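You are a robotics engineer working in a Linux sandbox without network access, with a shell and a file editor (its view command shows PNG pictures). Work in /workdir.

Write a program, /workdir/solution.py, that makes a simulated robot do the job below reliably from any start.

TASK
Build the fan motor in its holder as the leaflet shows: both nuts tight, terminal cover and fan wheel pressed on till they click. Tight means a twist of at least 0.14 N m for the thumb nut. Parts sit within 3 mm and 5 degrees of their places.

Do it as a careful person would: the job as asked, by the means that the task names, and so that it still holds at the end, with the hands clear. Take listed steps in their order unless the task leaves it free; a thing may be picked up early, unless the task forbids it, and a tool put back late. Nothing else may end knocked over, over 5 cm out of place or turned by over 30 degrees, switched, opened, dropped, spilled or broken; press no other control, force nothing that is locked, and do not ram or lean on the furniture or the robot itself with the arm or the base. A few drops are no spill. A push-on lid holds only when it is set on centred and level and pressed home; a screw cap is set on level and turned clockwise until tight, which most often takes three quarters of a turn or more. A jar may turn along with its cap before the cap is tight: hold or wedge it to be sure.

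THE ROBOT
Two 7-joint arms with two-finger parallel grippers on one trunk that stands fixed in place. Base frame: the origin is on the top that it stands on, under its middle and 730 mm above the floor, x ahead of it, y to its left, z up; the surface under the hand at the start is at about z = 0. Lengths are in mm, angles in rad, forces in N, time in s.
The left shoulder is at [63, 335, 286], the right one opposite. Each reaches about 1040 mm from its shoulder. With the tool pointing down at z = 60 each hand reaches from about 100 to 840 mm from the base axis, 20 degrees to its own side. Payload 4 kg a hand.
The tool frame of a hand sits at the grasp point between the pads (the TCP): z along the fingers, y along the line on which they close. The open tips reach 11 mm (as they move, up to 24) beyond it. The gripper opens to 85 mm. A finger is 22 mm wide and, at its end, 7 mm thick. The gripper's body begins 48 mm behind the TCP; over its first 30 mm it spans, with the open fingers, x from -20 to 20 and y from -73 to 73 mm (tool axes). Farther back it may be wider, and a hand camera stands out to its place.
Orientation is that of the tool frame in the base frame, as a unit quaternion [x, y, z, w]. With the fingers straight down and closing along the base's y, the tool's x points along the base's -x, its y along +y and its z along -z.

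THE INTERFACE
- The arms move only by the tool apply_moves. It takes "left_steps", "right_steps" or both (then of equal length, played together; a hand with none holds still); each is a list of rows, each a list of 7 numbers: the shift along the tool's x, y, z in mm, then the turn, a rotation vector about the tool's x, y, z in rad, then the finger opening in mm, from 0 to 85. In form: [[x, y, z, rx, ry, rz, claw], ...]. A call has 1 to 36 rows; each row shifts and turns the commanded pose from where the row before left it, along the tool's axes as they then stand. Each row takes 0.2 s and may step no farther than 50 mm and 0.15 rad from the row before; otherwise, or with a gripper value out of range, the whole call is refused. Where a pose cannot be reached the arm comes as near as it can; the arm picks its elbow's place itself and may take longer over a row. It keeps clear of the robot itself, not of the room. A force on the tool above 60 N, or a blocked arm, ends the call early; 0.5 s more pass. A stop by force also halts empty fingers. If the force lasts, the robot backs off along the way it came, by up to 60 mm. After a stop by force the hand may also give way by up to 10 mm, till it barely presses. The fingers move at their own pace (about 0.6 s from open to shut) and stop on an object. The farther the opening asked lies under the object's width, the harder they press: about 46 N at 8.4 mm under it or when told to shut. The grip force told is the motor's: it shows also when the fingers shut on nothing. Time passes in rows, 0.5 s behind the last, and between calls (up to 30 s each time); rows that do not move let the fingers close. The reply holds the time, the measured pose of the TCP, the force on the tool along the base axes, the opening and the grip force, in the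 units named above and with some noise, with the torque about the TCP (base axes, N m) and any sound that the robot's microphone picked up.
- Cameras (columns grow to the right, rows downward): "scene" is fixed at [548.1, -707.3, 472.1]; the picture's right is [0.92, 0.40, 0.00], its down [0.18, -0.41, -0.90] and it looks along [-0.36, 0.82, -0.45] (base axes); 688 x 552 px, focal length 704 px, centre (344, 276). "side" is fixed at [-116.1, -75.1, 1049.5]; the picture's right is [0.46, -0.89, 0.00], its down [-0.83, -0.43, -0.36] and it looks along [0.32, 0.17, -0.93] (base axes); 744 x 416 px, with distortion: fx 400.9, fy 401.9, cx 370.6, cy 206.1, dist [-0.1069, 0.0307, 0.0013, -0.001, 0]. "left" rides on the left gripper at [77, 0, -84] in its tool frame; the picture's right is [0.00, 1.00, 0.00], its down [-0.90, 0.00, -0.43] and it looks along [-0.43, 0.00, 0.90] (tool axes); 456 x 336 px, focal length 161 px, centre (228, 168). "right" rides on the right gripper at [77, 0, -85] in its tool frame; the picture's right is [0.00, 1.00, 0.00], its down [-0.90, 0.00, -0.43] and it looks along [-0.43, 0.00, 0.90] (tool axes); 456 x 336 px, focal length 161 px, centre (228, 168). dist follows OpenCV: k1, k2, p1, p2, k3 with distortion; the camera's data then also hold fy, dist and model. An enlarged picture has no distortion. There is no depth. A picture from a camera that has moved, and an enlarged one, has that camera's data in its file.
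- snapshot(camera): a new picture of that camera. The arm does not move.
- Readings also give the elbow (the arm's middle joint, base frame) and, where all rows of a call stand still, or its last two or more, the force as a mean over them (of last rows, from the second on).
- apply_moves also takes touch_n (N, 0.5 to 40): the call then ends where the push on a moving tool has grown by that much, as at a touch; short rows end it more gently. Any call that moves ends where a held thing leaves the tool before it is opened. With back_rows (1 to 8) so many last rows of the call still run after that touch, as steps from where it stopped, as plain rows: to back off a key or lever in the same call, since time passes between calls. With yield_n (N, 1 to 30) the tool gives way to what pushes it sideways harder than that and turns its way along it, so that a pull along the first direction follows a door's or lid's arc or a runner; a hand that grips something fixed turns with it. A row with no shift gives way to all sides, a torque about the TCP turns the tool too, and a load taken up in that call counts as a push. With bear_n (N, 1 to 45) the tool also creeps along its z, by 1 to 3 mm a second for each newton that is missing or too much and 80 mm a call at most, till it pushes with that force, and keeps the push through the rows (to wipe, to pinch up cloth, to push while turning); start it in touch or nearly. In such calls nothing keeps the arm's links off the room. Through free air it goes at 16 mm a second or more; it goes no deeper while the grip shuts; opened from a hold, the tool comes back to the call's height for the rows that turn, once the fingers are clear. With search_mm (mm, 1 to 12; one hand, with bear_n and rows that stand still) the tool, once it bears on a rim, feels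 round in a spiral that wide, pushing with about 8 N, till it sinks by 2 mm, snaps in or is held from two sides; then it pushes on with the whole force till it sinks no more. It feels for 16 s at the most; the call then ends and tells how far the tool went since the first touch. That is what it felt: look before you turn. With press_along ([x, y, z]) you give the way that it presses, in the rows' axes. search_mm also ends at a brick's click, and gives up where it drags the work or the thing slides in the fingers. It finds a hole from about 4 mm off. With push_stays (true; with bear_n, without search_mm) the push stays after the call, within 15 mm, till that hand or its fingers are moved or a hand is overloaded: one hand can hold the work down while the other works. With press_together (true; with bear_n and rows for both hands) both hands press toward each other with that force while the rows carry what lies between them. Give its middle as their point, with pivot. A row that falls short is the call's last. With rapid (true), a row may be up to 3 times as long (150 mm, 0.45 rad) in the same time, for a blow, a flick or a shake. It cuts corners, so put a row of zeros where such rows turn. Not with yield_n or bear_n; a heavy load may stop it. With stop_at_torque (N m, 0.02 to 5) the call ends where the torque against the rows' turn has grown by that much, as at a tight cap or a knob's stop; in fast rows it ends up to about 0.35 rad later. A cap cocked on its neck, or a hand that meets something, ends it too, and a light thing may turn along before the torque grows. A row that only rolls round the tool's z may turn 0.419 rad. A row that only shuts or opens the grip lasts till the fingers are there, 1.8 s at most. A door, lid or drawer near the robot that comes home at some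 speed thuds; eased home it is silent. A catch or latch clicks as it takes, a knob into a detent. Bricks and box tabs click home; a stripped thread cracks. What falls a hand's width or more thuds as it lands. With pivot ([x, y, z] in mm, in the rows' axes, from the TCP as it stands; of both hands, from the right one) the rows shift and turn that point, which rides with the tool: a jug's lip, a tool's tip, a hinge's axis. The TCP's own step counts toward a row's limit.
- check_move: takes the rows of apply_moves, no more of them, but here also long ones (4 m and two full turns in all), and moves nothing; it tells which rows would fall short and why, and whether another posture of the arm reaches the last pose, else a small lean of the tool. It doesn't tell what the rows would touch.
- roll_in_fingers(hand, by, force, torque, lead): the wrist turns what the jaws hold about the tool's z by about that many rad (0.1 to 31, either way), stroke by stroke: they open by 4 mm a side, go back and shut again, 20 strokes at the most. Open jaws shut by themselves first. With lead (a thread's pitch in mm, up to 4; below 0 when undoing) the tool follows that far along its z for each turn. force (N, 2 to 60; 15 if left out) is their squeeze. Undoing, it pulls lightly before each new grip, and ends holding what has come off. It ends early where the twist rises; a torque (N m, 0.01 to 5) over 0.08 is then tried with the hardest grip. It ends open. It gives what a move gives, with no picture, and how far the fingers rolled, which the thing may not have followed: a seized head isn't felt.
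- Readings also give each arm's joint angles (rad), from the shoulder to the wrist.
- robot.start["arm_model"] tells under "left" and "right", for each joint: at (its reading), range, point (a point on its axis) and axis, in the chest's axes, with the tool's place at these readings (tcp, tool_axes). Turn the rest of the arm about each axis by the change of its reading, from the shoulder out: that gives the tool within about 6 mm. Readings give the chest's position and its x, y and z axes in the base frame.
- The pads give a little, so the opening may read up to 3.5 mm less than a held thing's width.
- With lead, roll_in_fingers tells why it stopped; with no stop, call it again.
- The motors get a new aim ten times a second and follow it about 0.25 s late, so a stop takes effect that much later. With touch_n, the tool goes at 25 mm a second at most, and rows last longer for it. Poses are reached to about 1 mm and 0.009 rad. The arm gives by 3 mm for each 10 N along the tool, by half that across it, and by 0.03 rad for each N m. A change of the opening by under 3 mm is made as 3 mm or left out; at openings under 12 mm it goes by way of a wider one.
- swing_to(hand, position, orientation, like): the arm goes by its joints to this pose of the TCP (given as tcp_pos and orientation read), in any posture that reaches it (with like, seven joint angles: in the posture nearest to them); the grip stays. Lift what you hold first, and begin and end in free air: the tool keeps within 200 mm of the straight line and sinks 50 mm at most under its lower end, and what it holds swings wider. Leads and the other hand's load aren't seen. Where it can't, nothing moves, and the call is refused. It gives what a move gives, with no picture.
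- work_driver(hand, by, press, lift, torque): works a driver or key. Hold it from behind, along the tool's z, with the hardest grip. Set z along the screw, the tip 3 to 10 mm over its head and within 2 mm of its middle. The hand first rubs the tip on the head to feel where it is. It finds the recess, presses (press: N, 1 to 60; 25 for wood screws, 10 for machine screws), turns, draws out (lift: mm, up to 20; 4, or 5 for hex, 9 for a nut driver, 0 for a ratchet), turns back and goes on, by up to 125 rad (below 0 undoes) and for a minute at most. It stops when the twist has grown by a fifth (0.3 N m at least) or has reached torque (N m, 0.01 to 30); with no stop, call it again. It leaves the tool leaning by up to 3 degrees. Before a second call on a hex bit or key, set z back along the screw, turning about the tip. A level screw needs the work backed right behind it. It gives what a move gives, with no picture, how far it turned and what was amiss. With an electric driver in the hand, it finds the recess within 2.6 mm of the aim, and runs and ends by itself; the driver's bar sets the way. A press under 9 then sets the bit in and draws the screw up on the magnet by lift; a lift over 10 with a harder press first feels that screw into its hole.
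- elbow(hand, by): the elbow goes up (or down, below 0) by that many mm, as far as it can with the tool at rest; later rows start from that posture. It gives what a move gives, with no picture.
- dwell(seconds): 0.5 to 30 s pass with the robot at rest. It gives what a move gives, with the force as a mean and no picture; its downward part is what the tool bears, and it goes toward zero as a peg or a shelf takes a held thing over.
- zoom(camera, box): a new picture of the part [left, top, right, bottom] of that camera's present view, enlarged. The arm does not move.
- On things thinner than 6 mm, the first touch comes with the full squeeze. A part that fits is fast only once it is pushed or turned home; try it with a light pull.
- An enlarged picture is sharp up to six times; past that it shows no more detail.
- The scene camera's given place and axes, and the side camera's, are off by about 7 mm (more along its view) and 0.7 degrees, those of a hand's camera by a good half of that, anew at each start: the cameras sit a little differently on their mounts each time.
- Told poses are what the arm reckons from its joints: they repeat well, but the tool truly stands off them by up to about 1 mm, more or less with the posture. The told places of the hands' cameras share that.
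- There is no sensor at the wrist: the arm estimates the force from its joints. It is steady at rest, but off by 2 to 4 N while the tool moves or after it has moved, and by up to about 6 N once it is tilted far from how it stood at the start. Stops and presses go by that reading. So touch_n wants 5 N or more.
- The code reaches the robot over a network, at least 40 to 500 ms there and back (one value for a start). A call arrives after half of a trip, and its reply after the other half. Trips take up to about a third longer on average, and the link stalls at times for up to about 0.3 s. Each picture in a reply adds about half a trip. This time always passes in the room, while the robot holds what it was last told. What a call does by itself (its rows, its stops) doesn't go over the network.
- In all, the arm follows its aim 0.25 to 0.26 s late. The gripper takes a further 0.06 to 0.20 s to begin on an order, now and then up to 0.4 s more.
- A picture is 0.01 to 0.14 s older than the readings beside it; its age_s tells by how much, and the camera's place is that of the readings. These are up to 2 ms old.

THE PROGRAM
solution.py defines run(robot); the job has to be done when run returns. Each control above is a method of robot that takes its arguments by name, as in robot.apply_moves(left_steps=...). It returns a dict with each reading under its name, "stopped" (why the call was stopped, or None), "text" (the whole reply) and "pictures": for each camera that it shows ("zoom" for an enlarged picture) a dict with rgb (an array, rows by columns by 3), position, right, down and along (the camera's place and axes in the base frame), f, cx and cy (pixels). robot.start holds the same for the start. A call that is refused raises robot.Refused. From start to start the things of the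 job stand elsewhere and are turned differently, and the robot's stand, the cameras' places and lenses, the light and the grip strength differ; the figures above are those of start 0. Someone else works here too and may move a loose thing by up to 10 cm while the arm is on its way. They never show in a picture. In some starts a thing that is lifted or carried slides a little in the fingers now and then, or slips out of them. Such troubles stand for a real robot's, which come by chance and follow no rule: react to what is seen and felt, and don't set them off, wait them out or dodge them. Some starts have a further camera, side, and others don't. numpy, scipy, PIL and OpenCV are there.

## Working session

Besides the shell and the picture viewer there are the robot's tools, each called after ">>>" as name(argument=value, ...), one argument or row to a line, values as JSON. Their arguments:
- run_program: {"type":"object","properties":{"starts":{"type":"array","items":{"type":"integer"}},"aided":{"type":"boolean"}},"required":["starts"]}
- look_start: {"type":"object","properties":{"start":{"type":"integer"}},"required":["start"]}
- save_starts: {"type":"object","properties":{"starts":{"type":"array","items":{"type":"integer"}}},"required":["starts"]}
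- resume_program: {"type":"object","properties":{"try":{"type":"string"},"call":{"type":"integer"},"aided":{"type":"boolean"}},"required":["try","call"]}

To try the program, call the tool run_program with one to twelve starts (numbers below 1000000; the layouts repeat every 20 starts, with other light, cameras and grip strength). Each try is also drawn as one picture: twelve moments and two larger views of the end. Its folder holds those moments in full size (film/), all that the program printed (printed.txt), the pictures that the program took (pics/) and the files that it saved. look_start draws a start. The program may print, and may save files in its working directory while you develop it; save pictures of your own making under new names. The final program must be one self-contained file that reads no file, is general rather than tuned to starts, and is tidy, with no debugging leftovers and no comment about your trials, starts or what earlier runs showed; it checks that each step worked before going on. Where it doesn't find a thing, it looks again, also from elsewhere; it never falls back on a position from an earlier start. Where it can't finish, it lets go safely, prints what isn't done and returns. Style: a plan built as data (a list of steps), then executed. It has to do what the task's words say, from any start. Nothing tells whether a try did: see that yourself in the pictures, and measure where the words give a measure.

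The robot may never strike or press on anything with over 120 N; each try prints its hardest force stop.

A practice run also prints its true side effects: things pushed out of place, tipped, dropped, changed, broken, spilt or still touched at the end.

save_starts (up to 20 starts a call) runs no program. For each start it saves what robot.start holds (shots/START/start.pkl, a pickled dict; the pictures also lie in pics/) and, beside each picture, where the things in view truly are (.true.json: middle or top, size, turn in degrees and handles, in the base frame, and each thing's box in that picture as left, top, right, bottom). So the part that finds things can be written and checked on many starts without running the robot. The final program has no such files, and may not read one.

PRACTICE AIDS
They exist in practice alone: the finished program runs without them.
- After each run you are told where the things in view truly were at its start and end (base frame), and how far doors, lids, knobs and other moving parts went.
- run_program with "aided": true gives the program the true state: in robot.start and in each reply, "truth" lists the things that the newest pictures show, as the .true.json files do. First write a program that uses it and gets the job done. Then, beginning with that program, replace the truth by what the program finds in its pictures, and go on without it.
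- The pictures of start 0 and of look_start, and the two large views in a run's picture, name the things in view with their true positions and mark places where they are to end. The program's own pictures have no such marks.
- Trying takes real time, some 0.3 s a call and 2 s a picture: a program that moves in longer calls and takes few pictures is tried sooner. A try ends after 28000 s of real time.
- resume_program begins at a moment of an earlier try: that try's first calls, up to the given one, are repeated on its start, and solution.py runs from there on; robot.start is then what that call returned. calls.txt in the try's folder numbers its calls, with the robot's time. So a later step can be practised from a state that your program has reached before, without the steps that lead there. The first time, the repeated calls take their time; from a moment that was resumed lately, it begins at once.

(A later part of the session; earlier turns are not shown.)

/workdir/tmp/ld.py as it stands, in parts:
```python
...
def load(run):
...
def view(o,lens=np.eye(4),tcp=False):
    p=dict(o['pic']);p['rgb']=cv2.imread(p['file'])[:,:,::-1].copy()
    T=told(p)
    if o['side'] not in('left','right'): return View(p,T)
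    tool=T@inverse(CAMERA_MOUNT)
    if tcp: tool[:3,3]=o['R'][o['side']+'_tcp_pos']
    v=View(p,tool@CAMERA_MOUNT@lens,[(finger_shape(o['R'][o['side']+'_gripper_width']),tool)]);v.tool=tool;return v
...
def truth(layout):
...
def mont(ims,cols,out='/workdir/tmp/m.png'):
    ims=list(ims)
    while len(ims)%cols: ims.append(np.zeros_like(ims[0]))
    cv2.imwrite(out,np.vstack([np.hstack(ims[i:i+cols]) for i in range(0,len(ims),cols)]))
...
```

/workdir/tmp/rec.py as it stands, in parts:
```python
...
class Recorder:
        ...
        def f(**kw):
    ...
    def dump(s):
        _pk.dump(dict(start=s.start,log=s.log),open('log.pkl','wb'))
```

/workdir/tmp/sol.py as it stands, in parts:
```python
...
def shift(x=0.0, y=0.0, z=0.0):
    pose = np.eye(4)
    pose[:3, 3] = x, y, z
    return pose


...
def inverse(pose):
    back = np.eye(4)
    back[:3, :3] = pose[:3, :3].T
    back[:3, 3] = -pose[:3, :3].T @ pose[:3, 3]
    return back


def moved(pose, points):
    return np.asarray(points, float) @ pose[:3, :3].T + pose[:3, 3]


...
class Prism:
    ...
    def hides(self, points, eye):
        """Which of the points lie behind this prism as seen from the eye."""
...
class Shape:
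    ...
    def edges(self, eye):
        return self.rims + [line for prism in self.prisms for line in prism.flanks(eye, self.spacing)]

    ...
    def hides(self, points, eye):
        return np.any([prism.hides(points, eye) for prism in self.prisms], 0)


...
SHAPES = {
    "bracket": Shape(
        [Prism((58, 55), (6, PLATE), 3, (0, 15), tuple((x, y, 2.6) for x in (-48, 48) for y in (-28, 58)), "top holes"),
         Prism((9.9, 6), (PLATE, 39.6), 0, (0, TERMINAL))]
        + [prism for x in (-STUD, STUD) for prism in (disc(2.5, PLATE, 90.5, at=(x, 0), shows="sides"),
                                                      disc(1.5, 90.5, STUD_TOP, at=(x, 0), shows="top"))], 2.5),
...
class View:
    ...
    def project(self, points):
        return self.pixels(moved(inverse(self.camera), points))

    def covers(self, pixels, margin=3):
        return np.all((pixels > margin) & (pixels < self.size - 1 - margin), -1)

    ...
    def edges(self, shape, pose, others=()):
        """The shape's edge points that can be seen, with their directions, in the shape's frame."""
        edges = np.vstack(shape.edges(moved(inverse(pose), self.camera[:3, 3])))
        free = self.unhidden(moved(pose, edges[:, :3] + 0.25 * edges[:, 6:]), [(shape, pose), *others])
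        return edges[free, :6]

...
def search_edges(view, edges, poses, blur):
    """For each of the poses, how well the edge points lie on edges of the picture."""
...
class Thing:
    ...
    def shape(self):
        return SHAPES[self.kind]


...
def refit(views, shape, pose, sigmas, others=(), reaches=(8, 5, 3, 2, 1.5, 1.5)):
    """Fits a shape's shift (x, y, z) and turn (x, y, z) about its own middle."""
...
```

```bash
cd /workdir && cat build.py tmp/rec.py tmp/x1.py tmp/e1.py tmp/e6.py tmp/ld.py
```

```text
import sys,glob
src='\n\n'.join(open(f).read() for f in sorted(glob.glob('/workdir/src/*.py')))
open('/workdir/tmp/sol.py','w').write(src)
extra=''.join('\n\n'+open(f).read() for f in sys.argv[1:])
open('/workdir/solution.py','w').write(src+extra)
import pickle as _pk, time as _time, traceback as _tb
class Recorder:
    def __init__(s,robot):
        s._r=robot; s.start=robot.start; s.Refused=robot.Refused; s.log=[]; s.tag=''; s.npic=0
    def __getattr__(s,name):
        def f(**kw):
            try: r=getattr(s._r,name)(**kw)
            except s.Refused as e:
                s.log.append(dict(name=name,kw=kw,refused=str(e),tag=s.tag)); print('  REFUSED',name,e); raise
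            q={k:v for k,v in r.items() if k!='pictures'}
            q['pictures']={c:{k:v for k,v in p.items() if k!='rgb'} for c,p in r.get('pictures',{}).items()}
            s.npic+=len(q['pictures'])
            s.log.append(dict(name=name,kw=kw,reply=q,tag=s.tag))
            return r
        return f
    def dump(s):
        _pk.dump(dict(start=s.start,log=s.log),open('log.pkl','wb'))
import os
LOG=open('trace.txt','w')
def P(*a):
    print(*[np.round(x,2) if isinstance(x,(np.ndarray,float)) else x for x in a],file=LOG,flush=True)
np.set_printoptions(precision=2,suppress=True,linewidth=170)
_refit=refit
def refit(views,shape,pose,*a,**k):
    f=_refit(views,shape,pose,*a,**k); P('  refit',[n for n,s in SHAPES.items() if s is shape],f.values[:3],np.degrees(f.values[3:]),'sup',f.support,f.count); return f
STEPS=[('bush',-STUD,0,14,STUD_TOP),('bush',STUD,0,14,STUD_TOP),('bridge',0,0,26,STUD_TOP),('stator',0,0,40,STUD_TOP),('rotor',0,0,24,40),
 ('spacer',-STUD,0,54,STUD_TOP),('spacer',STUD,0,54,STUD_TOP),('collar',0,0,64,100),('strap',0,0,73,100),('nut',-STUD,0,81,STUD_TOP),('nut',STUD,0,81,STUD_TOP),('cover',0,TERMINAL,62,70),('fan',0,0,86,100)]
def save(W,robot,name):
    _pk.dump(dict(motor=W.motor,fitted=[(t.kind,t.pose) for t in W.fitted],loose=[(t.kind,t.pose) for t in W.loose],start=START,readings={k:v for k,v in W.hands[0].readings.items() if k!='pictures'},
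      hands=[(h.lens,h.aim,h.claw,h.holding and (h.holding.kind,h.holding.pose)) for h in W.hands]),open(f'state_{name}.pkl','wb'))
    P('STATE',name,'call',len(robot.log))
def rep(W,h,r,label):
    part=inverse(W.motor)@h.tool@h.holding.pose if h.holding else inverse(W.motor)@h.tool
    P('  ',label,'t',r['time'],'part',part[:3,3],'F',h.force,'w',h.opening,'stop',r['stopped'],'|',[l for l in r['text'].split('\n') if not l.startswith(('left_','right_','time','chest','left joints','right joints','stopped in'))])
def approach(W,robot,kind,u,v,z,top):
    seat=W.motor@shift(u,v,z)
    def goals(hand,tool):
        if kind in SYMMETRY: return [seat@turn(z=a) for a in SYMMETRY[kind]]
        own=np.arctan2(-tool[1,0],-tool[0,0])
        return [seat@turn(z=a-own) for a in SIDES]
    gs=[(W.best_grasp(t,goals,PITCHES,top+10-z),t) for t in W.loose if t.kind==kind]
    g,t=min([x for x in gs if x[0]],key=lambda x:x[0].cost); h=g.hand
    P(kind,h.side,t.pose[:2,3],'tilt',180-np.degrees(tilt(g.tool)),'cost',g.cost)
    W.pick(t,g); P('  width',h.opening,h.readings[h.side+'_grip_force'])
    local=inverse(W.motor)@g.goal
    rise=max(top,STUD_TOP,100 if len(W.fitted)>4 else 0,101 if len(W.fitted)>9 else 0)+12-z
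    hover=shift(z=rise)@g.goal@inverse(h.holding.pose)
    aside=shift(*(-60*hover[:2,0]),15)@hover
    W.travel(h,aside); h.go(rest=2)
    f=W.look_at_motor(h); P('  motor',f.values[:3],np.degrees(f.values[5]),f.support,f.count)
    h.glide(shift(z=rise)@W.motor@local@inverse(h.holding.pose),rest=3)
    W.look_at_held(h)
    f=W.look_at_motor(h); P('  motor',f.values[:3],np.degrees(f.values[5]),f.support,f.count)
    T=W.motor@local@inverse(h.holding.pose)
    r=h.go(shift(z=top+2.5-z)@T,step=8,rest=3); rep(W,h,r,'above')
    return h,g,T,local
def leave(W,h,g,kind,local):
    h.go(claw=g.grip.width+8,rest=2); h.holding=None
    W.fitted.append(Thing(kind,local))
    h.glide(shift(z=125+24-h.aim[2,3])@h.aim,step=15,rest=2)
    view=h.look(moved(W.motor,[(x,y,z) for x in(-40,40) for y in(-25,55) for z in (local[2,3],95)]),3)
    refit([view],SHAPES[kind],W.motor@local,(1,1,2,.02,.02,0.02*(kind in SYMMETRY)),W.assembly()[:-1])
    P('  truth',[(t['name'],t['centre'],t['tilt'],t['foot_top_z']) for t in h.readings.get('truth',[]) if kind in t['name'] and t['centre'][2]>15])
def slide_on(W,robot,kind,u,v,z,top):
    h,g,T,local=approach(W,robot,kind,u,v,z,top)
    r=h.go(shift(z=top-5-z)@T,step=1,touch_n=7); rep(W,h,r,'enter')
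    if r['stopped']:
        r=h.go(rest=3,bear_n=8,search_mm=4); rep(W,h,r,'search')
        T=shift(z=T[2,3]-h.aim[2,3])@h.aim
    r=h.go(shift(z=4)@T,step=3,touch_n=8); rep(W,h,r,'slide')
    if not r['stopped']:
        r=h.go(shift(z=-5)@T,step=1,touch_n=7); rep(W,h,r,'seat')
    leave(W,h,g,kind,local)
def restore(robot,path):
    global START
    S=_pk.load(open(path,'rb')); now=robot.start; START=S['start']; robot.start=START
    W=Worker(robot); W.motor=S['motor']; W.fitted=[Thing(*x) for x in S['fitted']]; W.loose=[Thing(*x) for x in S['loose']]
    W.hands[0].readings.update(S['readings']); W.hands[0].readings.update(now)
    for h,(l,a,c,ho) in zip(W.hands,S['hands']): h.lens,h.aim,h.claw,h.holding=l,a,c,ho and Thing(*ho)
    return W
def run(robot):
    robot=Recorder(robot)
    try: experiment(robot)
    except Exception: _tb.print_exc(file=LOG); LOG.flush()
    finally: robot.dump()
def experiment(robot):
    global START
    START=robot.start; P(os.path.exists('/workdir/NOTES.md'),os.getcwd())
    W=Worker(robot)
    for t in robot.start['truth']:
        k=t['name'].split()[-1].replace('wheel','fan')
        if k in SHAPES and k!='bracket':
            W.loose.append(Thing(k,standing(*t['centre'][:2],np.radians(t['yaw']))@shift(y=-19*(k=='stator'))@shift(x=-3.6*(k=='fan'))))
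    W.motor=standing(339,10,-np.pi/2)
    for h in W.hands:
        f=W.calibrate(h); P('calib',h.side,f.values,f.support,h.readings['time'])
    for i,s in enumerate(STEPS[:9]):
        save(W,robot,i); slide_on(W,robot,*s)
    save(W,robot,9)
def tr(h,kind):
    h.look(moved(h.tool,[[0,0,24],[0,0,40]]),25)
    return [(t['centre'],t['yaw'],t['tilt'],t['foot_top_z']) for t in h.readings.get('truth',[]) if (kind in t['name'] and t['centre'][2]>25) or 'bracket' in t['name']]
def extra(r): return [l for l in r['text'].split('\n') if not l.startswith(('left_','right_','time','chest','left joints','right joints','stopped in'))]
def strokes(h,n,shut,sink):
    rows=[]
    for k in range(n):
        rows=[[0,0,0,0,0,-0.34,28.]]*5+[[0,0,sink,0,0,0,shut]]+[[0,0,0,0,0,0.34,shut]]*5+[[0,0,0,0,0,0,shut],[0,0,0,0,0,0,28.]]
        r=h.call('apply_moves',**{h.side+'_steps':rows}); h.aim=h.aim@shift(z=sink); h.claw=28.
        if r['stopped'] or extra(r): P('  !',r['stopped'],extra(r))
    P('  strokes',n,shut,'t',r['time'],'F',h.force,'tcp',h.tool[:3,3],'j',h.joints[[2,6]],tr(h,'nut'))
def check(h):
    h.go(h.aim@turn(z=-1.25),rest=1)
    r=h.call('roll_in_fingers',hand=h.side,by=0.8,force=15,torque=0.25); h.aim=h.tool; h.claw=h.opening
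    P('  check',extra(r),r['time'],h.opening,h.joints[[2,6]],h.tool[:3,3],tr(h,'nut'))
def press(W,robot,step):
    kind,u,v,z,top=step
    h,g,T,local=approach(W,robot,*step); save(W,robot,kind+'a')
    r=h.go(shift(z=-6)@T,step=1,touch_n=10); rep(W,h,r,'enter'); P(tr(h,kind))
    for f in (10,20,30):
        r=h.go(rest=8,bear_n=f); rep(W,h,r,f'bear{f}'); P(tr(h,kind))
    h.go(claw=g.grip.width+8,rest=2); h.holding=None; W.fitted.append(Thing(kind,local))
    h.glide(shift(z=20)@h.aim,step=5); h.go(claw=0,rest=3); P(tr(h,kind))
    r=h.go(shift(z=-22)@h.aim,step=1,touch_n=8); rep(W,h,r,'touch')
    for f in (20,30,45):
        r=h.go(rest=8,bear_n=f); rep(W,h,r,f'bear{f}'); P(tr(h,kind))
    h.glide(shift(z=40)@h.aim,step=10); h.go(claw=40,rest=2); P(tr(h,kind))
def experiment(robot):
    W=restore(robot,'/workdir/runs/011_start10/state_9c2.pkl'); h=W.hands[0]; h.aim=h.tool; h.claw=33.; h.holding=None
    W.fitted.append(Thing('nut',shift(-STUD,0,82)))
    h.go(shift(z=50)@h.aim)
    C=lambda: W.motor@shift(-STUD,0,82+12+24.2)@pointing_down(0)
    W.travel(h,shift(z=30)@C()); h.go(claw=28,rest=2); W.look_at_motor(h); P(h.joints)
    h.go(C()@turn(z=.85),step=8,rest=1)
    strokes(h,4,18.5,.2); strokes(h,2,18.5,0); strokes(h,1,15.5,0); strokes(h,1,15.5,0); check(h)
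    h.go(shift(z=40)@h.aim)
    h,g,T,local=approach(W,robot,*STEPS[10]); P(h.joints)
    r=h.go(shift(z=3)@T,step=1,touch_n=8); rep(W,h,r,'enter')
    T=shift(z=5)@T; h.go(T,rest=1); h.go(T@turn(z=.85),rest=1); h.go(claw=28,rest=1); h.holding=None; P(tr(h,'nut'))
    strokes(h,10,18.5,.22); strokes(h,11,18.5,.22); strokes(h,3,18.5,.1); strokes(h,1,15.5,0); strokes(h,1,15.5,0); check(h)
    W.fitted.append(Thing('nut',local)); h.go(shift(z=40)@h.aim); save(W,robot,11)
    press(W,robot,STEPS[11]); save(W,robot,12)
    press(W,robot,STEPS[12]); save(W,robot,13)
import pickle,glob,json,sys
sys.path.insert(0,'/workdir/tmp')
from sol import *
def load(run):
    d=pickle.load(open(run+'/log.pkl','rb'))
    files=[f for f in sorted(glob.glob(run+'/pics/*.png'),key=lambda f:int(f.split('/')[-1].split('_')[0])) if not f.split('/')[-1].startswith('000_')]
    out=[];R=dict(d['start']);k=0
    for i,e in enumerate(d['log']):
        if 'reply' not in e: continue
        R.update({a:b for a,b in e['reply'].items() if a!='pictures'})
        for c,p in e['reply']['pictures'].items():
            p=dict(p);p['file']=files[k];k+=1
            side=e['kw'].get('camera')
            out.append(dict(pic=p,side=side,tag=e['tag'],R=dict(R),call=i+1,extra=e.get('extra')))
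    return d,out
def told(p):
    T=shift(*p['position']);T[:3,:3]=Rotation.from_matrix(np.array([p[k] for k in('right','down','along')]).T).as_matrix();return T
def view(o,lens=np.eye(4),tcp=False):
    p=dict(o['pic']);p['rgb']=cv2.imread(p['file'])[:,:,::-1].copy()
    T=told(p)
    if o['side'] not in('left','right'): return View(p,T)
    tool=T@inverse(CAMERA_MOUNT)
    if tcp: tool[:3,3]=o['R'][o['side']+'_tcp_pos']
    v=View(p,tool@CAMERA_MOUNT@lens,[(finger_shape(o['R'][o['side']+'_gripper_width']),tool)]);v.tool=tool;return v
def draw(v,items,scale=1,gamma=0.7,text=''):
    im=(255*(v.rgb[:,:,::-1]/255.)**gamma).astype(np.uint8)
    im=cv2.resize(im,None,fx=scale,fy=scale,interpolation=cv2.INTER_CUBIC)
    for it in items:
        shape,pose=it[:2]
        e=v.edges(shape,pose,it[2] if len(it)>2 else ())
        for u in (v.project(moved(pose,e[:,:3]))+0.5)*scale-0.5:
            cv2.circle(im,(int(u[0]*16),int(u[1]*16)),14 if scale>1 else 8,(255,0,255),-1,cv2.LINE_AA,4)
    if text: cv2.putText(im,text,(3,14),0,0.45,(0,255,255),1)
    return im
def truth(layout):
    T={}
    for f in sorted(glob.glob(f'/workdir/shots/{layout%20}/pics/*.true.json')):
        for t in json.load(open(f))['things']: T[(t['name'],tuple(t['centre']))]=t
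    out=[]
    for t in T.values():
        k=t['name'].split()[-1].replace('wheel','fan')
        if k in SHAPES:
            P=standing(*t['centre'][:2],np.radians(t['yaw']))
            if k=='stator': P=P@shift(y=-19)
            if k=='bracket': P=P@shift(y=-15)
            out.append((k,P))
    return out
def mont(ims,cols,out='/workdir/tmp/m.png'):
    ims=list(ims)
    while len(ims)%cols: ims.append(np.zeros_like(ims[0]))
    cv2.imwrite(out,np.vstack([np.hstack(ims[i:i+cols]) for i in range(0,len(ims),cols)]))
np.set_printoptions(precision=2,suppress=True,linewidth=170)
```

```bash
cd /workdir && cat tmp/fake.py tmp/dry.py tmp/collect.py tmp/c0.py; ls runs; ls runs/009_start0 runs/009_start0/pics; cat shots/0/pics/000_scene.true.json | head -c 1500
```

```text
# kinematic stand-in for dry runs: no physics, blank pictures
import pickle,numpy as np,sys
sys.path.insert(0,'/workdir/tmp')
from sol import *
class Fake:
    class Refused(Exception): pass
    def __init__(s,start):
        s.start=start; s.R={k:v for k,v in start.items() if k!='pictures'}; s.arm={k:Arm(k,start) for k in('left','right')}
        s.T={}
        for k in s.arm:
            T=shift(*start[k+'_tcp_pos']);T[:3,:3]=Rotation.from_quat(start[k+'_orientation']).as_matrix(); s.T[k]=T
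    def rep(s,**kw):
        for k,T in s.T.items(): s.R[k+'_tcp_pos']=T[:3,3].tolist(); s.R[k+'_orientation']=Rotation.from_matrix(T[:3,:3]).as_quat().tolist()
        return dict(s.R,stopped=None,text='',pictures={})|kw
    def apply_moves(s,**kw):
        for k in s.arm:
            for r in kw.get(k+'_steps',[]):
                assert np.linalg.norm(r[:3])<=50.01 and len(kw[k+'_steps'])<=36
                s.T[k]=s.T[k]@twist(r); s.R[k+'_gripper_width']=r[6]; s.R['time']+=.2
                q=np.array(s.R[k+'_joint angles']); q=s.arm[k].solve(s.T[k],s.arm[k].elbow_out(q),q)
                if q is None: print('FAKE: out of reach',k,s.T[k][:3,3])
                else: s.R[k+'_joint angles']=q.tolist()
        s.R['time']+=.7
        return s.rep()
    def swing_to(s,hand,position,orientation,like):
        T=shift(*position);T[:3,:3]=Rotation.from_quat(orientation).as_matrix(); s.T[hand]=T
        s.R['time']+=1+np.abs(np.subtract(like,s.R[hand+'_joint angles'])).max()/.36; s.R[hand+'_joint angles']=like; return s.rep()
    def zoom(s,camera,box):
        C=s.T[camera]@CAMERA_MOUNT; k=456/(box[2]-box[0]); p=s.start['pictures'][camera]
        return s.rep(pictures={'zoom':dict(rgb=np.zeros((336,456,3),np.uint8),position=C[:3,3],right=C[:3,0],down=C[:3,1],along=C[:3,2],f=p['f']*k,cx=(p['cx']-box[0])*k,cy=(p['cy']-box[1])*k)})
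import sys; sys.path.insert(0,'/workdir/tmp')
from fake import *
import time
src=open('/workdir/solution.py').read().replace('fit.support < 0.55','False')
exec(src)
t=time.time(); run(Fake(pickle.load(open('/workdir/runs/009_start10/log.pkl','rb'))['start'])); print(time.time()-t)
def run(robot):
    robot=Recorder(robot)
    try: collect(robot)
    finally: robot.dump()
def collect(robot):
    R=dict(robot.start); H={s:Hand(robot,s,R) for s in('left','right')}
    def sw(h,T):
        for e in (0,60,-60):
            q=h.arm.solve(T,e)
            if q is not None: break
        if q is None: print('no ik',T[:3,3]); return False
        h.swing(T,q); return True
    T={}
    for t in robot.start['truth']: T[(t['name'],tuple(t['centre']))]=t
    for h in H.values():
        for x,y,yaw in ((140,215,0),(420,215,12)):
            robot.tag='survey'
            tool=pointing_down(np.radians(yaw)*h.sign); tool=shift(*(np.array([x,y*h.sign,450])-moved(tool,CAMERA_MOUNT[:3,3])))@tool
            sw(h,tool); print(h.side,R['time'],h.joints)
            h.zoom([0,0,228,168]); h.zoom([228,0,456,168])
    if FULL:
        b=[t for t in T.values() if t['name']=='fan bracket'][0]; B=standing(b['centre'][0]-15,b['centre'][1],-np.pi/2)
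        for h in H.values():
            o=H['left' if h.side=='right' else 'right']
            sw(o,shift(420,400*o.sign,380)@pointing_down(-o.sign*0.5))
            robot.tag='calib'
            for yaw,off,z,pit in ((-90,77,150,0),(-90,0,165,0),(-180,0,165,0),(-270,0,165,0),(-270,77,150,0),(-270,60,170,-20),(-270,0,150,25)):
                D=pointing_down(np.radians(yaw),np.radians(pit))
                tool=shift(*(B[:3,3]+[0,0,z]+off*np.array([np.cos(np.radians(yaw)),np.sin(np.radians(yaw)),0])))@D
                if sw(h,tool): h.look(moved(B,SHAPES['bracket'].corners[::2]+[0,0,12]),10)
            for t in T.values():
                k=t['name'].split()[-1].replace('wheel','fan'); c=t['centre']
                if k not in SHAPES or k=='bracket' or (c[1]>b['centre'][1])!=(h.sign>0): continue
                if np.hypot(c[0]-60,c[1]-330*h.sign)<170 or np.hypot(*c[:2])<150 or c[0]>480: continue
                robot.tag='part '+k+' %s %s %s'%(c[0],c[1],t['yaw'])
                for yaw,off,z in ((-45*h.sign,60,130),(-45*h.sign,0,t['size'][2]+45),(-45*h.sign-100*h.sign,-10,t['size'][2]+45)):
                    tool=shift(c[0]+off*np.cos(np.radians(yaw)),c[1]+off*np.sin(np.radians(yaw)),max(z,125 if np.hypot(c[0]-B[0,3],c[1]-B[1,3])<130 else 0))@pointing_down(np.radians(yaw))
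                    if h.arm.solve(tool) is None: continue
                    if off==60: sw(h,tool)
                    else: h.go(tool,rest=3)
                    r=max(t['size'][:2])/2
                    h.look([[c[0]+dx,c[1]+dy,dz] for dx,dy in((r,0),(-r,0),(0,r),(0,-r)) for dz in (0,t['size'][2])],9)
                h.go(shift(z=160-h.aim[2,3])@h.aim)
FULL=False
002_start0
003_start0
004_start0
005_start0
006_start0
007_start0
008_start2
008_start4
009_start0
009_start1
009_start10
009_start11
009_start12
009_start13
009_start3
009_start5
009_start6
009_start7
009_start8
009_start9
010_start10
011_start10
012_start10
013_start10
014_start10
015_start10
runs/009_start0:
calls.txt
film
film.png
log.pkl
pics
printed.txt
solution.py

runs/009_start0/pics:
000_left.json
000_left.png
000_right.json
000_right.png
000_scene.json
000_scene.png
000_side.json
000_side.png
003_zoom.json
003_zoom.png
004_zoom.json
004_zoom.png
006_zoom.json
006_zoom.png
007_zoom.json
007_zoom.png
010_zoom.json
010_zoom.png
011_zoom.json
011_zoom.png
013_zoom.json
013_zoom.png
014_zoom.json
014_zoom.png
{"time_s": 0.0, "things": [{"name": "rubber bush", "centre": [235.0, 150.0, 6.0], "size": [16.0, 16.0, 12.0], "yaw": 7.0, "tilt": 0, "foot_top_z": [0.0, 12.0], "box": [372, 275, 384, 287]}, {"name": "blue spacer", "centre": [234.0, -96.0, 10.0], "size": [12.0, 12.0, 19.0], "yaw": 74.0, "tilt": 0, "foot_top_z": [0.0, 19.0], "box": [295, 355, 306, 374]}, {"name": "rubber bush", "centre": [234.0, 312.0, 6.0], "size": [16.0, 16.0, 12.0], "yaw": 102.0, "tilt": 0, "foot_top_z": [0.0, 12.0], "box": [408, 235, 418, 245]}, {"name": "blue spacer", "centre": [108.0, -1.0, 10.0], "size": [12.0, 12.0, 19.0], "yaw": -92.0, "tilt": 0, "foot_top_z": [0.0, 19.0], "box": [243, 298, 253, 315]}, {"name": "grey bearing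 bridge", "centre": [141.0, 420.0, 7.0], "size": [76.0, 22.0, 14.0], "yaw": 37.0, "tilt": 0, "foot_top_z": [0.0, 14.0], "box": [363, 203, 404, 216]}, {"name": "stator", "centre": [420.0, 255.0, 15.0], "size": [72.0, 88.0, 30.0], "yaw": -15.0, "tilt": 0, "foot_top_z": [0.0, 30.0], "box": [485, 251, 550, 296]}, {"name": "rotor", "centre": [404.0, 385.0, 38.0], "size": [30.0, 30.0, 76.0], "yaw": -131.0, "tilt": 0, "foot_top_z": [0.0, 76.0], "box": [517, 201, 537, 245]}, {"name": "orange thrust collar", "centre": [239.0, -195.0, 4.0], "size": [15.0, 15.0, 8.0], "yaw": -152.0, "tilt": 0, "foot_top_z": [0.0, 8.0], "box": [255, 411, 270, 425]}, {"name": "gold bearing strap", "centre": [107.0, -129.0, 6.0], "size": [76.0, 22.0, 11.0], "yaw": 110.0, "tilt": 0, "foot_top_z": [0.0, 11.0], "box
```

View /workdir/start0/pics/000_scene.png

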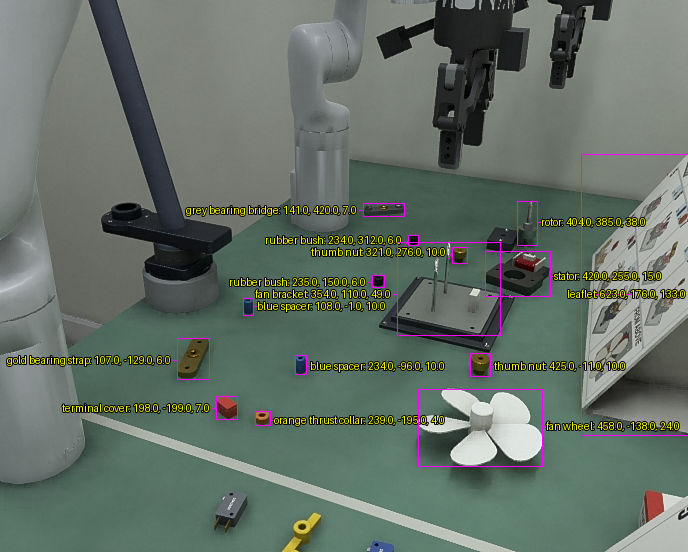

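```bash
cd /workdir && cat > tmp/v1.py <<'E'
import sys; sys.path.insert(0,'/workdir/tmp')
from ld import *
run=sys.argv[1]
d,o=load(run)
vs=[view(x) for x in o if x['tag']=='survey']
print([(v.focal,v.centre,v.camera[:3,3]) for v in vs])
ims=[v.rgb[:,:,::-1] for v in vs]
mont([ims[i] for i in (3,2,7,6)][::-1][:0]+[ims[2],ims[3],ims[6],ims[7],ims[0],ims[1],ims[4],ims[5]],4)
E
python tmp/v1.py runs/009_start0
```

```text
[(321.4, array([455.5, 335.5]), array([141. , 215.6, 451. ])), (321.4, array([ -0.5, 335.5]), array([141. , 215.6, 451. ])), (321.4, array([455.5, 335.5]), array([420.4, 215.8, 450.3])), (321.4, array([ -0.5, 335.5]), array([420.3, 215.7, 450.3])), (321.4, array([455.5, 335.5]), array([ 140. , -214.1,  449.5])), (321.4, array([ -0.5, 335.5]), array([ 140.1, -214. ,  449.6])), (321.4, array([455.5, 335.5]), array([ 420.1, -214.9,  449.7])), (321.4, array([ -0.5, 335.5]), array([ 419.9, -214.8,  449.8]))]
```

View /workdir/tmp/m.png

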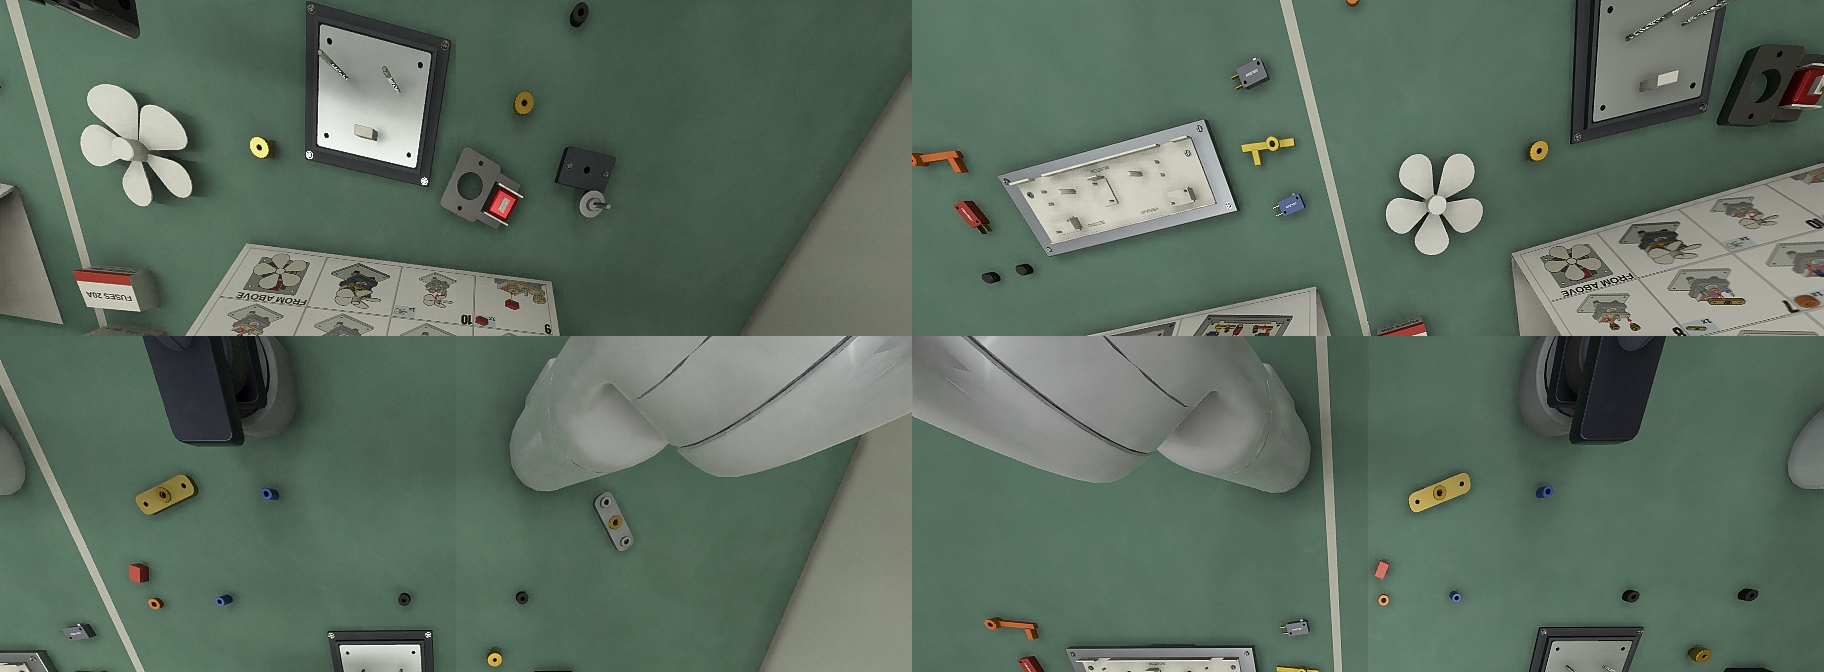

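```bash
cd /workdir && cat > tmp/col.py <<'E'
import sys; sys.path.insert(0,'/workdir/tmp')
from ld import *
def sil(v,shape,pose):
    px=v.project(moved(pose,shape.corners)); lo=np.maximum(px.min(0).astype(int)-2,0); hi=np.minimum(px.max(0).astype(int)+3,v.size)
    g=np.stack(np.meshgrid(np.arange(lo[0],hi[0]),np.arange(lo[1],hi[1])),-1).reshape(-1,2)
    rays=np.c_[(g-v.centre)/v.focal,np.ones(len(g))]@v.camera[:3,:3].T
    P=v.camera[:3,3]+rays*(-(v.camera[2,3]+1)/rays[:,2:])
    b=inverse(pose); return g[shape.hides(moved(b,P),moved(b,v.camera[:3,3]))]
D={}
for run in sorted(glob.glob('runs/009*')+glob.glob('runs/008*')):
    L=int(run.split('start')[1]); d,o=load(run); T=truth(L)
    for x in o:
        if x['tag']!='survey': continue
        v=view(x); hsv=cv2.cvtColor(v.rgb,cv2.COLOR_RGB2HSV_FULL)
        r,g,b=v.rgb.transpose(2,0,1).astype(float); m=(g>1.12*r)&(g>1.03*b)
        mat=np.median(v.rgb[m],0); D.setdefault('mat',[]).append((L,mat,v.rgb[m][::200],mat))
        for k,P in T:
            s=SHAPES[k]
            if not v.covers(v.project(moved(P,s.corners))).all(): continue
            poses=np.array([shift(dx,dy)@P for dx in range(-14,15,2) for dy in range(-14,15,2)])
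            sc=search_edges(v,v.edges(s,P),poses,1.2); f=refit([v],s,poses[sc.argmax()],(3,3,0,0,0,0.03),reaches=(3,2,1.5,1.5))
            if f.support<0.45: continue
            px=sil(v,s,f.pose); M=np.zeros(v.size[::-1],np.uint8); M[px[:,1],px[:,0]]=1; M=cv2.erode(M,np.ones((3,3)))>0
            if M.sum()>5: D.setdefault(k,[]).append((L,np.median(v.rgb[M],0),v.rgb[M],mat,f.support))
pickle.dump(D,open('tmp/col.pkl','wb'))
for k,l in D.items():
    c=np.array([x[1] for x in l]); h=cv2.cvtColor(c[None].astype(np.float32)/255,cv2.COLOR_RGB2HSV)[0]; h[:,0]=(h[:,0]+40)%360-40
    rel=c.mean(1)/np.array([x[3].mean() for x in l])
    print(k,len(l),'hue',np.percentile(h[:,0],[0,10,50,90,100]).round(),'sat',np.percentile(h[:,1],[0,10,50,90,100]),'rel',np.percentile(rel,[0,10,50,90,100]),'sup',np.percentile([x[4] for x in l],[10,50]) if k!='mat' else '')
for L in range(14): print(L,[x[1] for x in D['mat'] if x[0]==L][::4])
E
python tmp/col.py
python - <<'E'
import sys; sys.path.insert(0,'/workdir/tmp')
from ld import *
for L in range(20):
    T=truth(L); b=[P for k,P in T if k=='bracket']
    if b:
        b=b[0][:2,3]; R=np.array([P[:2,3]-b for k,P in T if k!='bracket'])
        print(L,b,R.min(0),R.max(0),len(R),round(min(np.linalg.norm(R[i]-R[j]) for i in range(len(R)) for j in range(i))))
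E
```

```text
mat 112 hue [ 90. 106. 120. 142. 150.] sat [0.17 0.18 0.21 0.24 0.27] rel [1. 1. 1. 1. 1.] sup 
bush 58 hue [ 30.  40.  60. 120. 150.] sat [0.03 0.06 0.11 0.17 0.31] rel [0.14 0.23 0.43 0.53 0.59] sup [0.9  0.99]
spacer 58 hue [161. 212. 217. 221. 224.] sat [0.26 0.39 0.58 0.65 0.68] rel [0.35 0.44 0.57 1.04 1.45] sup [0.8  0.94]
collar 29 hue [24. 24. 26. 28. 40.] sat [0.12 0.48 0.61 0.7  0.72] rel [0.24 1.01 1.28 1.67 1.87] sup [0.91 0.99]
strap 24 hue [41. 43. 45. 51. 60.] sat [0.36 0.5  0.55 0.62 0.63] rel [0.86 0.96 1.43 1.91 2.08] sup [0.91 0.98]
nut 54 hue [38. 41. 45. 58. 66.] sat [0.12 0.43 0.7  0.75 0.83] rel [0.52 0.78 1.44 2.   2.39] sup [0.91 0.98]
cover 28 hue [ 4.  5.  6.  8. 10.] sat [0.49 0.51 0.56 0.62 0.72] rel [0.7  1.16 1.27 1.53 1.6 ] sup [0.95 0.99]
bridge 24 hue [ 30.  30.  48.  78. 120.] sat [0.03 0.05 0.1  0.19 0.23] rel [0.9  0.93 1.38 1.78 1.83] sup [0.88 0.94]
rotor 19 hue [ 28.  38.  57. 101. 194.] sat [0.03 0.06 0.08 0.18 0.2 ] rel [0.76 0.87 1.45 2.17 2.67] sup [0.85 0.91]
fan 6 hue [34. 35. 52. 63. 65.] sat [0.05 0.06 0.1  0.14 0.15] rel [1.74 1.79 1.91 2.13 2.29] sup [0.77 0.94]
stator 10 hue [30. 30. 39. 49. 50.] sat [0.08 0.08 0.13 0.27 0.27] rel [0.51 0.56 0.75 1.12 1.22] sup [0.84 0.92]
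0 [array([ 82., 107.,  90.]), array([ 86., 111.,  95.])]
1 [array([ 85., 107.,  90.]), array([108., 130., 108.])]
2 [array([ 91., 116.,  97.]), array([110., 133., 109.])]
3 [array([ 82., 109.,  92.]), array([ 84., 110.,  92.])]
4 [array([ 87., 105.,  87.]), array([ 89., 109.,  90.])]
5 [array([121., 144., 115.]), array([114., 136., 107.])]
6 [array([ 95., 118.,  99.]), array([103., 129., 106.])]
7 [array([106., 133., 107.]), array([127., 145., 112.])]
8 [array([ 79., 102.,  83.]), array([ 90., 122., 106.])]
9 [array([108., 133., 105.]), array([123., 146., 120.])]
10 [array([107., 136., 107.]), array([100., 125., 100.])]
11 [array([117., 148., 123.]), array([118., 140., 110.])]
12 [array([101., 122., 101.]), array([103., 134., 118.])]
13 [array([ 92., 114.,  93.]), array([ 98., 117.,  95.])]
0 [339. 110.] [-232. -309.] [119. 310.] 13 41
1 [289. 160.] [-225. -368.] [168.   326.93] 13 50
2 [339.  60.] [-152. -345.] [165. 314.] 13 44
3 [339.  10.] [-231. -353.] [129.   349.79] 13 50
4 [339. 110.] [-192. -307.] [ 98.88 336.  ] 13 42
7 [339.  10.] [-285.66 -195.  ] [158. 214.] 13 39
8 [339. 110.] [-226. -299.] [140. 255.] 13 54
9 [289.  60.] [-243. -301.] [146. 251.] 13 46
12 [339.  10.] [-223.21 -334.  ] [138. 283.] 13 57
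13 [339. -90.] [-192.42 -287.  ] [139. 331.] 13 50
14 [339.  10.] [-238. -272.] [130.75 187.  ] 13 68
17 [339.  10.] [-232. -293.] [ 88. 331.] 13 51
18 [289. 160.] [-231.34 -307.  ] [161. 208.] 13 39
```

View /workdir/start0/pics/000_side.png

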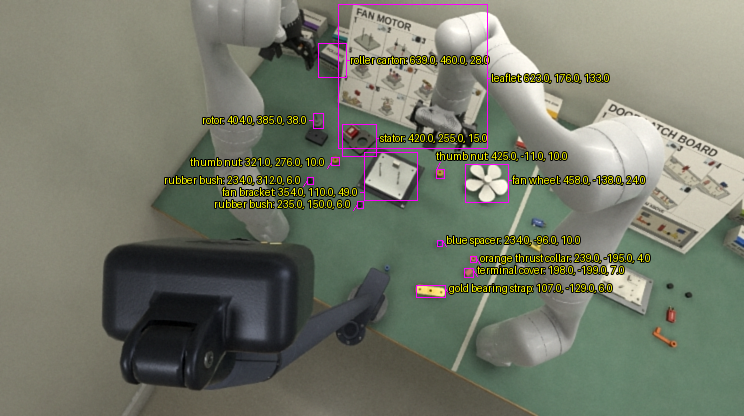

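```bash
cd /workdir && cat > tmp/col2.py <<'E'
import pickle,numpy as np,cv2
D=pickle.load(open('tmp/col.pkl','rb'))
ims=[]
for k,l in D.items():
    A=[]
    for x in l:
        t=np.log(x[2].astype(float)+16)-np.log(x[3]+16); A.append(np.c_[t[:,0]-t[:,1],t[:,2]-t[:,1],t.mean(1)])
    A=np.vstack(A)
    H=np.histogram2d(A[:,1],A[:,0],bins=(150,150),range=((-1.3,1.0),(-.8,1.5)))[0]
    im=(255*(H/H.max())**.3).astype(np.uint8); im=cv2.cvtColor(cv2.resize(im,None,fx=2,fy=2,interpolation=0),cv2.COLOR_GRAY2BGR)
    for a in np.arange(-1,1.6,.5):
        c=(0,0,255) if a==0 else (0,70,0)
        X=int((a+.8)/2.3*300); Y=int((a+1.3)/2.3*300); cv2.line(im,(X,0),(X,300),c); cv2.line(im,(0,Y),(300,Y),c)
    cv2.putText(im,k,(3,14),0,.5,(0,255,255)); ims.append(im)
    print(k,np.percentile(A,[5,50,95],axis=0).T.round(2).tolist())
while len(ims)%4: ims.append(ims[0]*0)
cv2.imwrite('tmp/m.png',np.vstack([np.hstack(ims[i:i+4]) for i in range(0,len(ims),4)]))
E
python tmp/col2.py
```

```text
mat [[-0.02, 0.0, 0.03], [-0.02, 0.0, 0.02], [-0.22, 0.0, 0.11]]
bush [[0.06, 0.19, 0.24], [0.0, 0.11, 0.16], [-1.66, -0.71, -0.47]]
spacer [[-0.24, -0.11, 0.05], [0.34, 0.5, 0.76], [-1.18, -0.54, 0.21]]
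collar [[0.19, 0.59, 0.86], [-0.75, -0.31, 0.04], [-1.23, 0.11, 0.43]]
strap [[0.17, 0.33, 0.41], [-0.75, -0.42, -0.24], [-0.87, 0.21, 0.61]]
nut [[0.17, 0.37, 0.45], [-1.0, -0.64, -0.16], [-1.08, 0.07, 0.64]]
cover [[0.68, 0.83, 1.04], [-0.1, 0.05, 0.08], [-0.96, 0.13, 0.35]]
bridge [[0.11, 0.2, 0.39], [-0.51, 0.11, 0.15], [-0.65, 0.21, 0.57]]
rotor [[-0.01, 0.19, 0.22], [-0.03, 0.1, 0.15], [-0.44, 0.14, 0.81]]
fan [[0.17, 0.21, 0.23], [0.03, 0.08, 0.13], [-0.17, 0.59, 0.76]]
stator [[0.06, 0.22, 1.3], [-0.02, 0.07, 0.15], [-1.19, -0.31, 0.38]]
```

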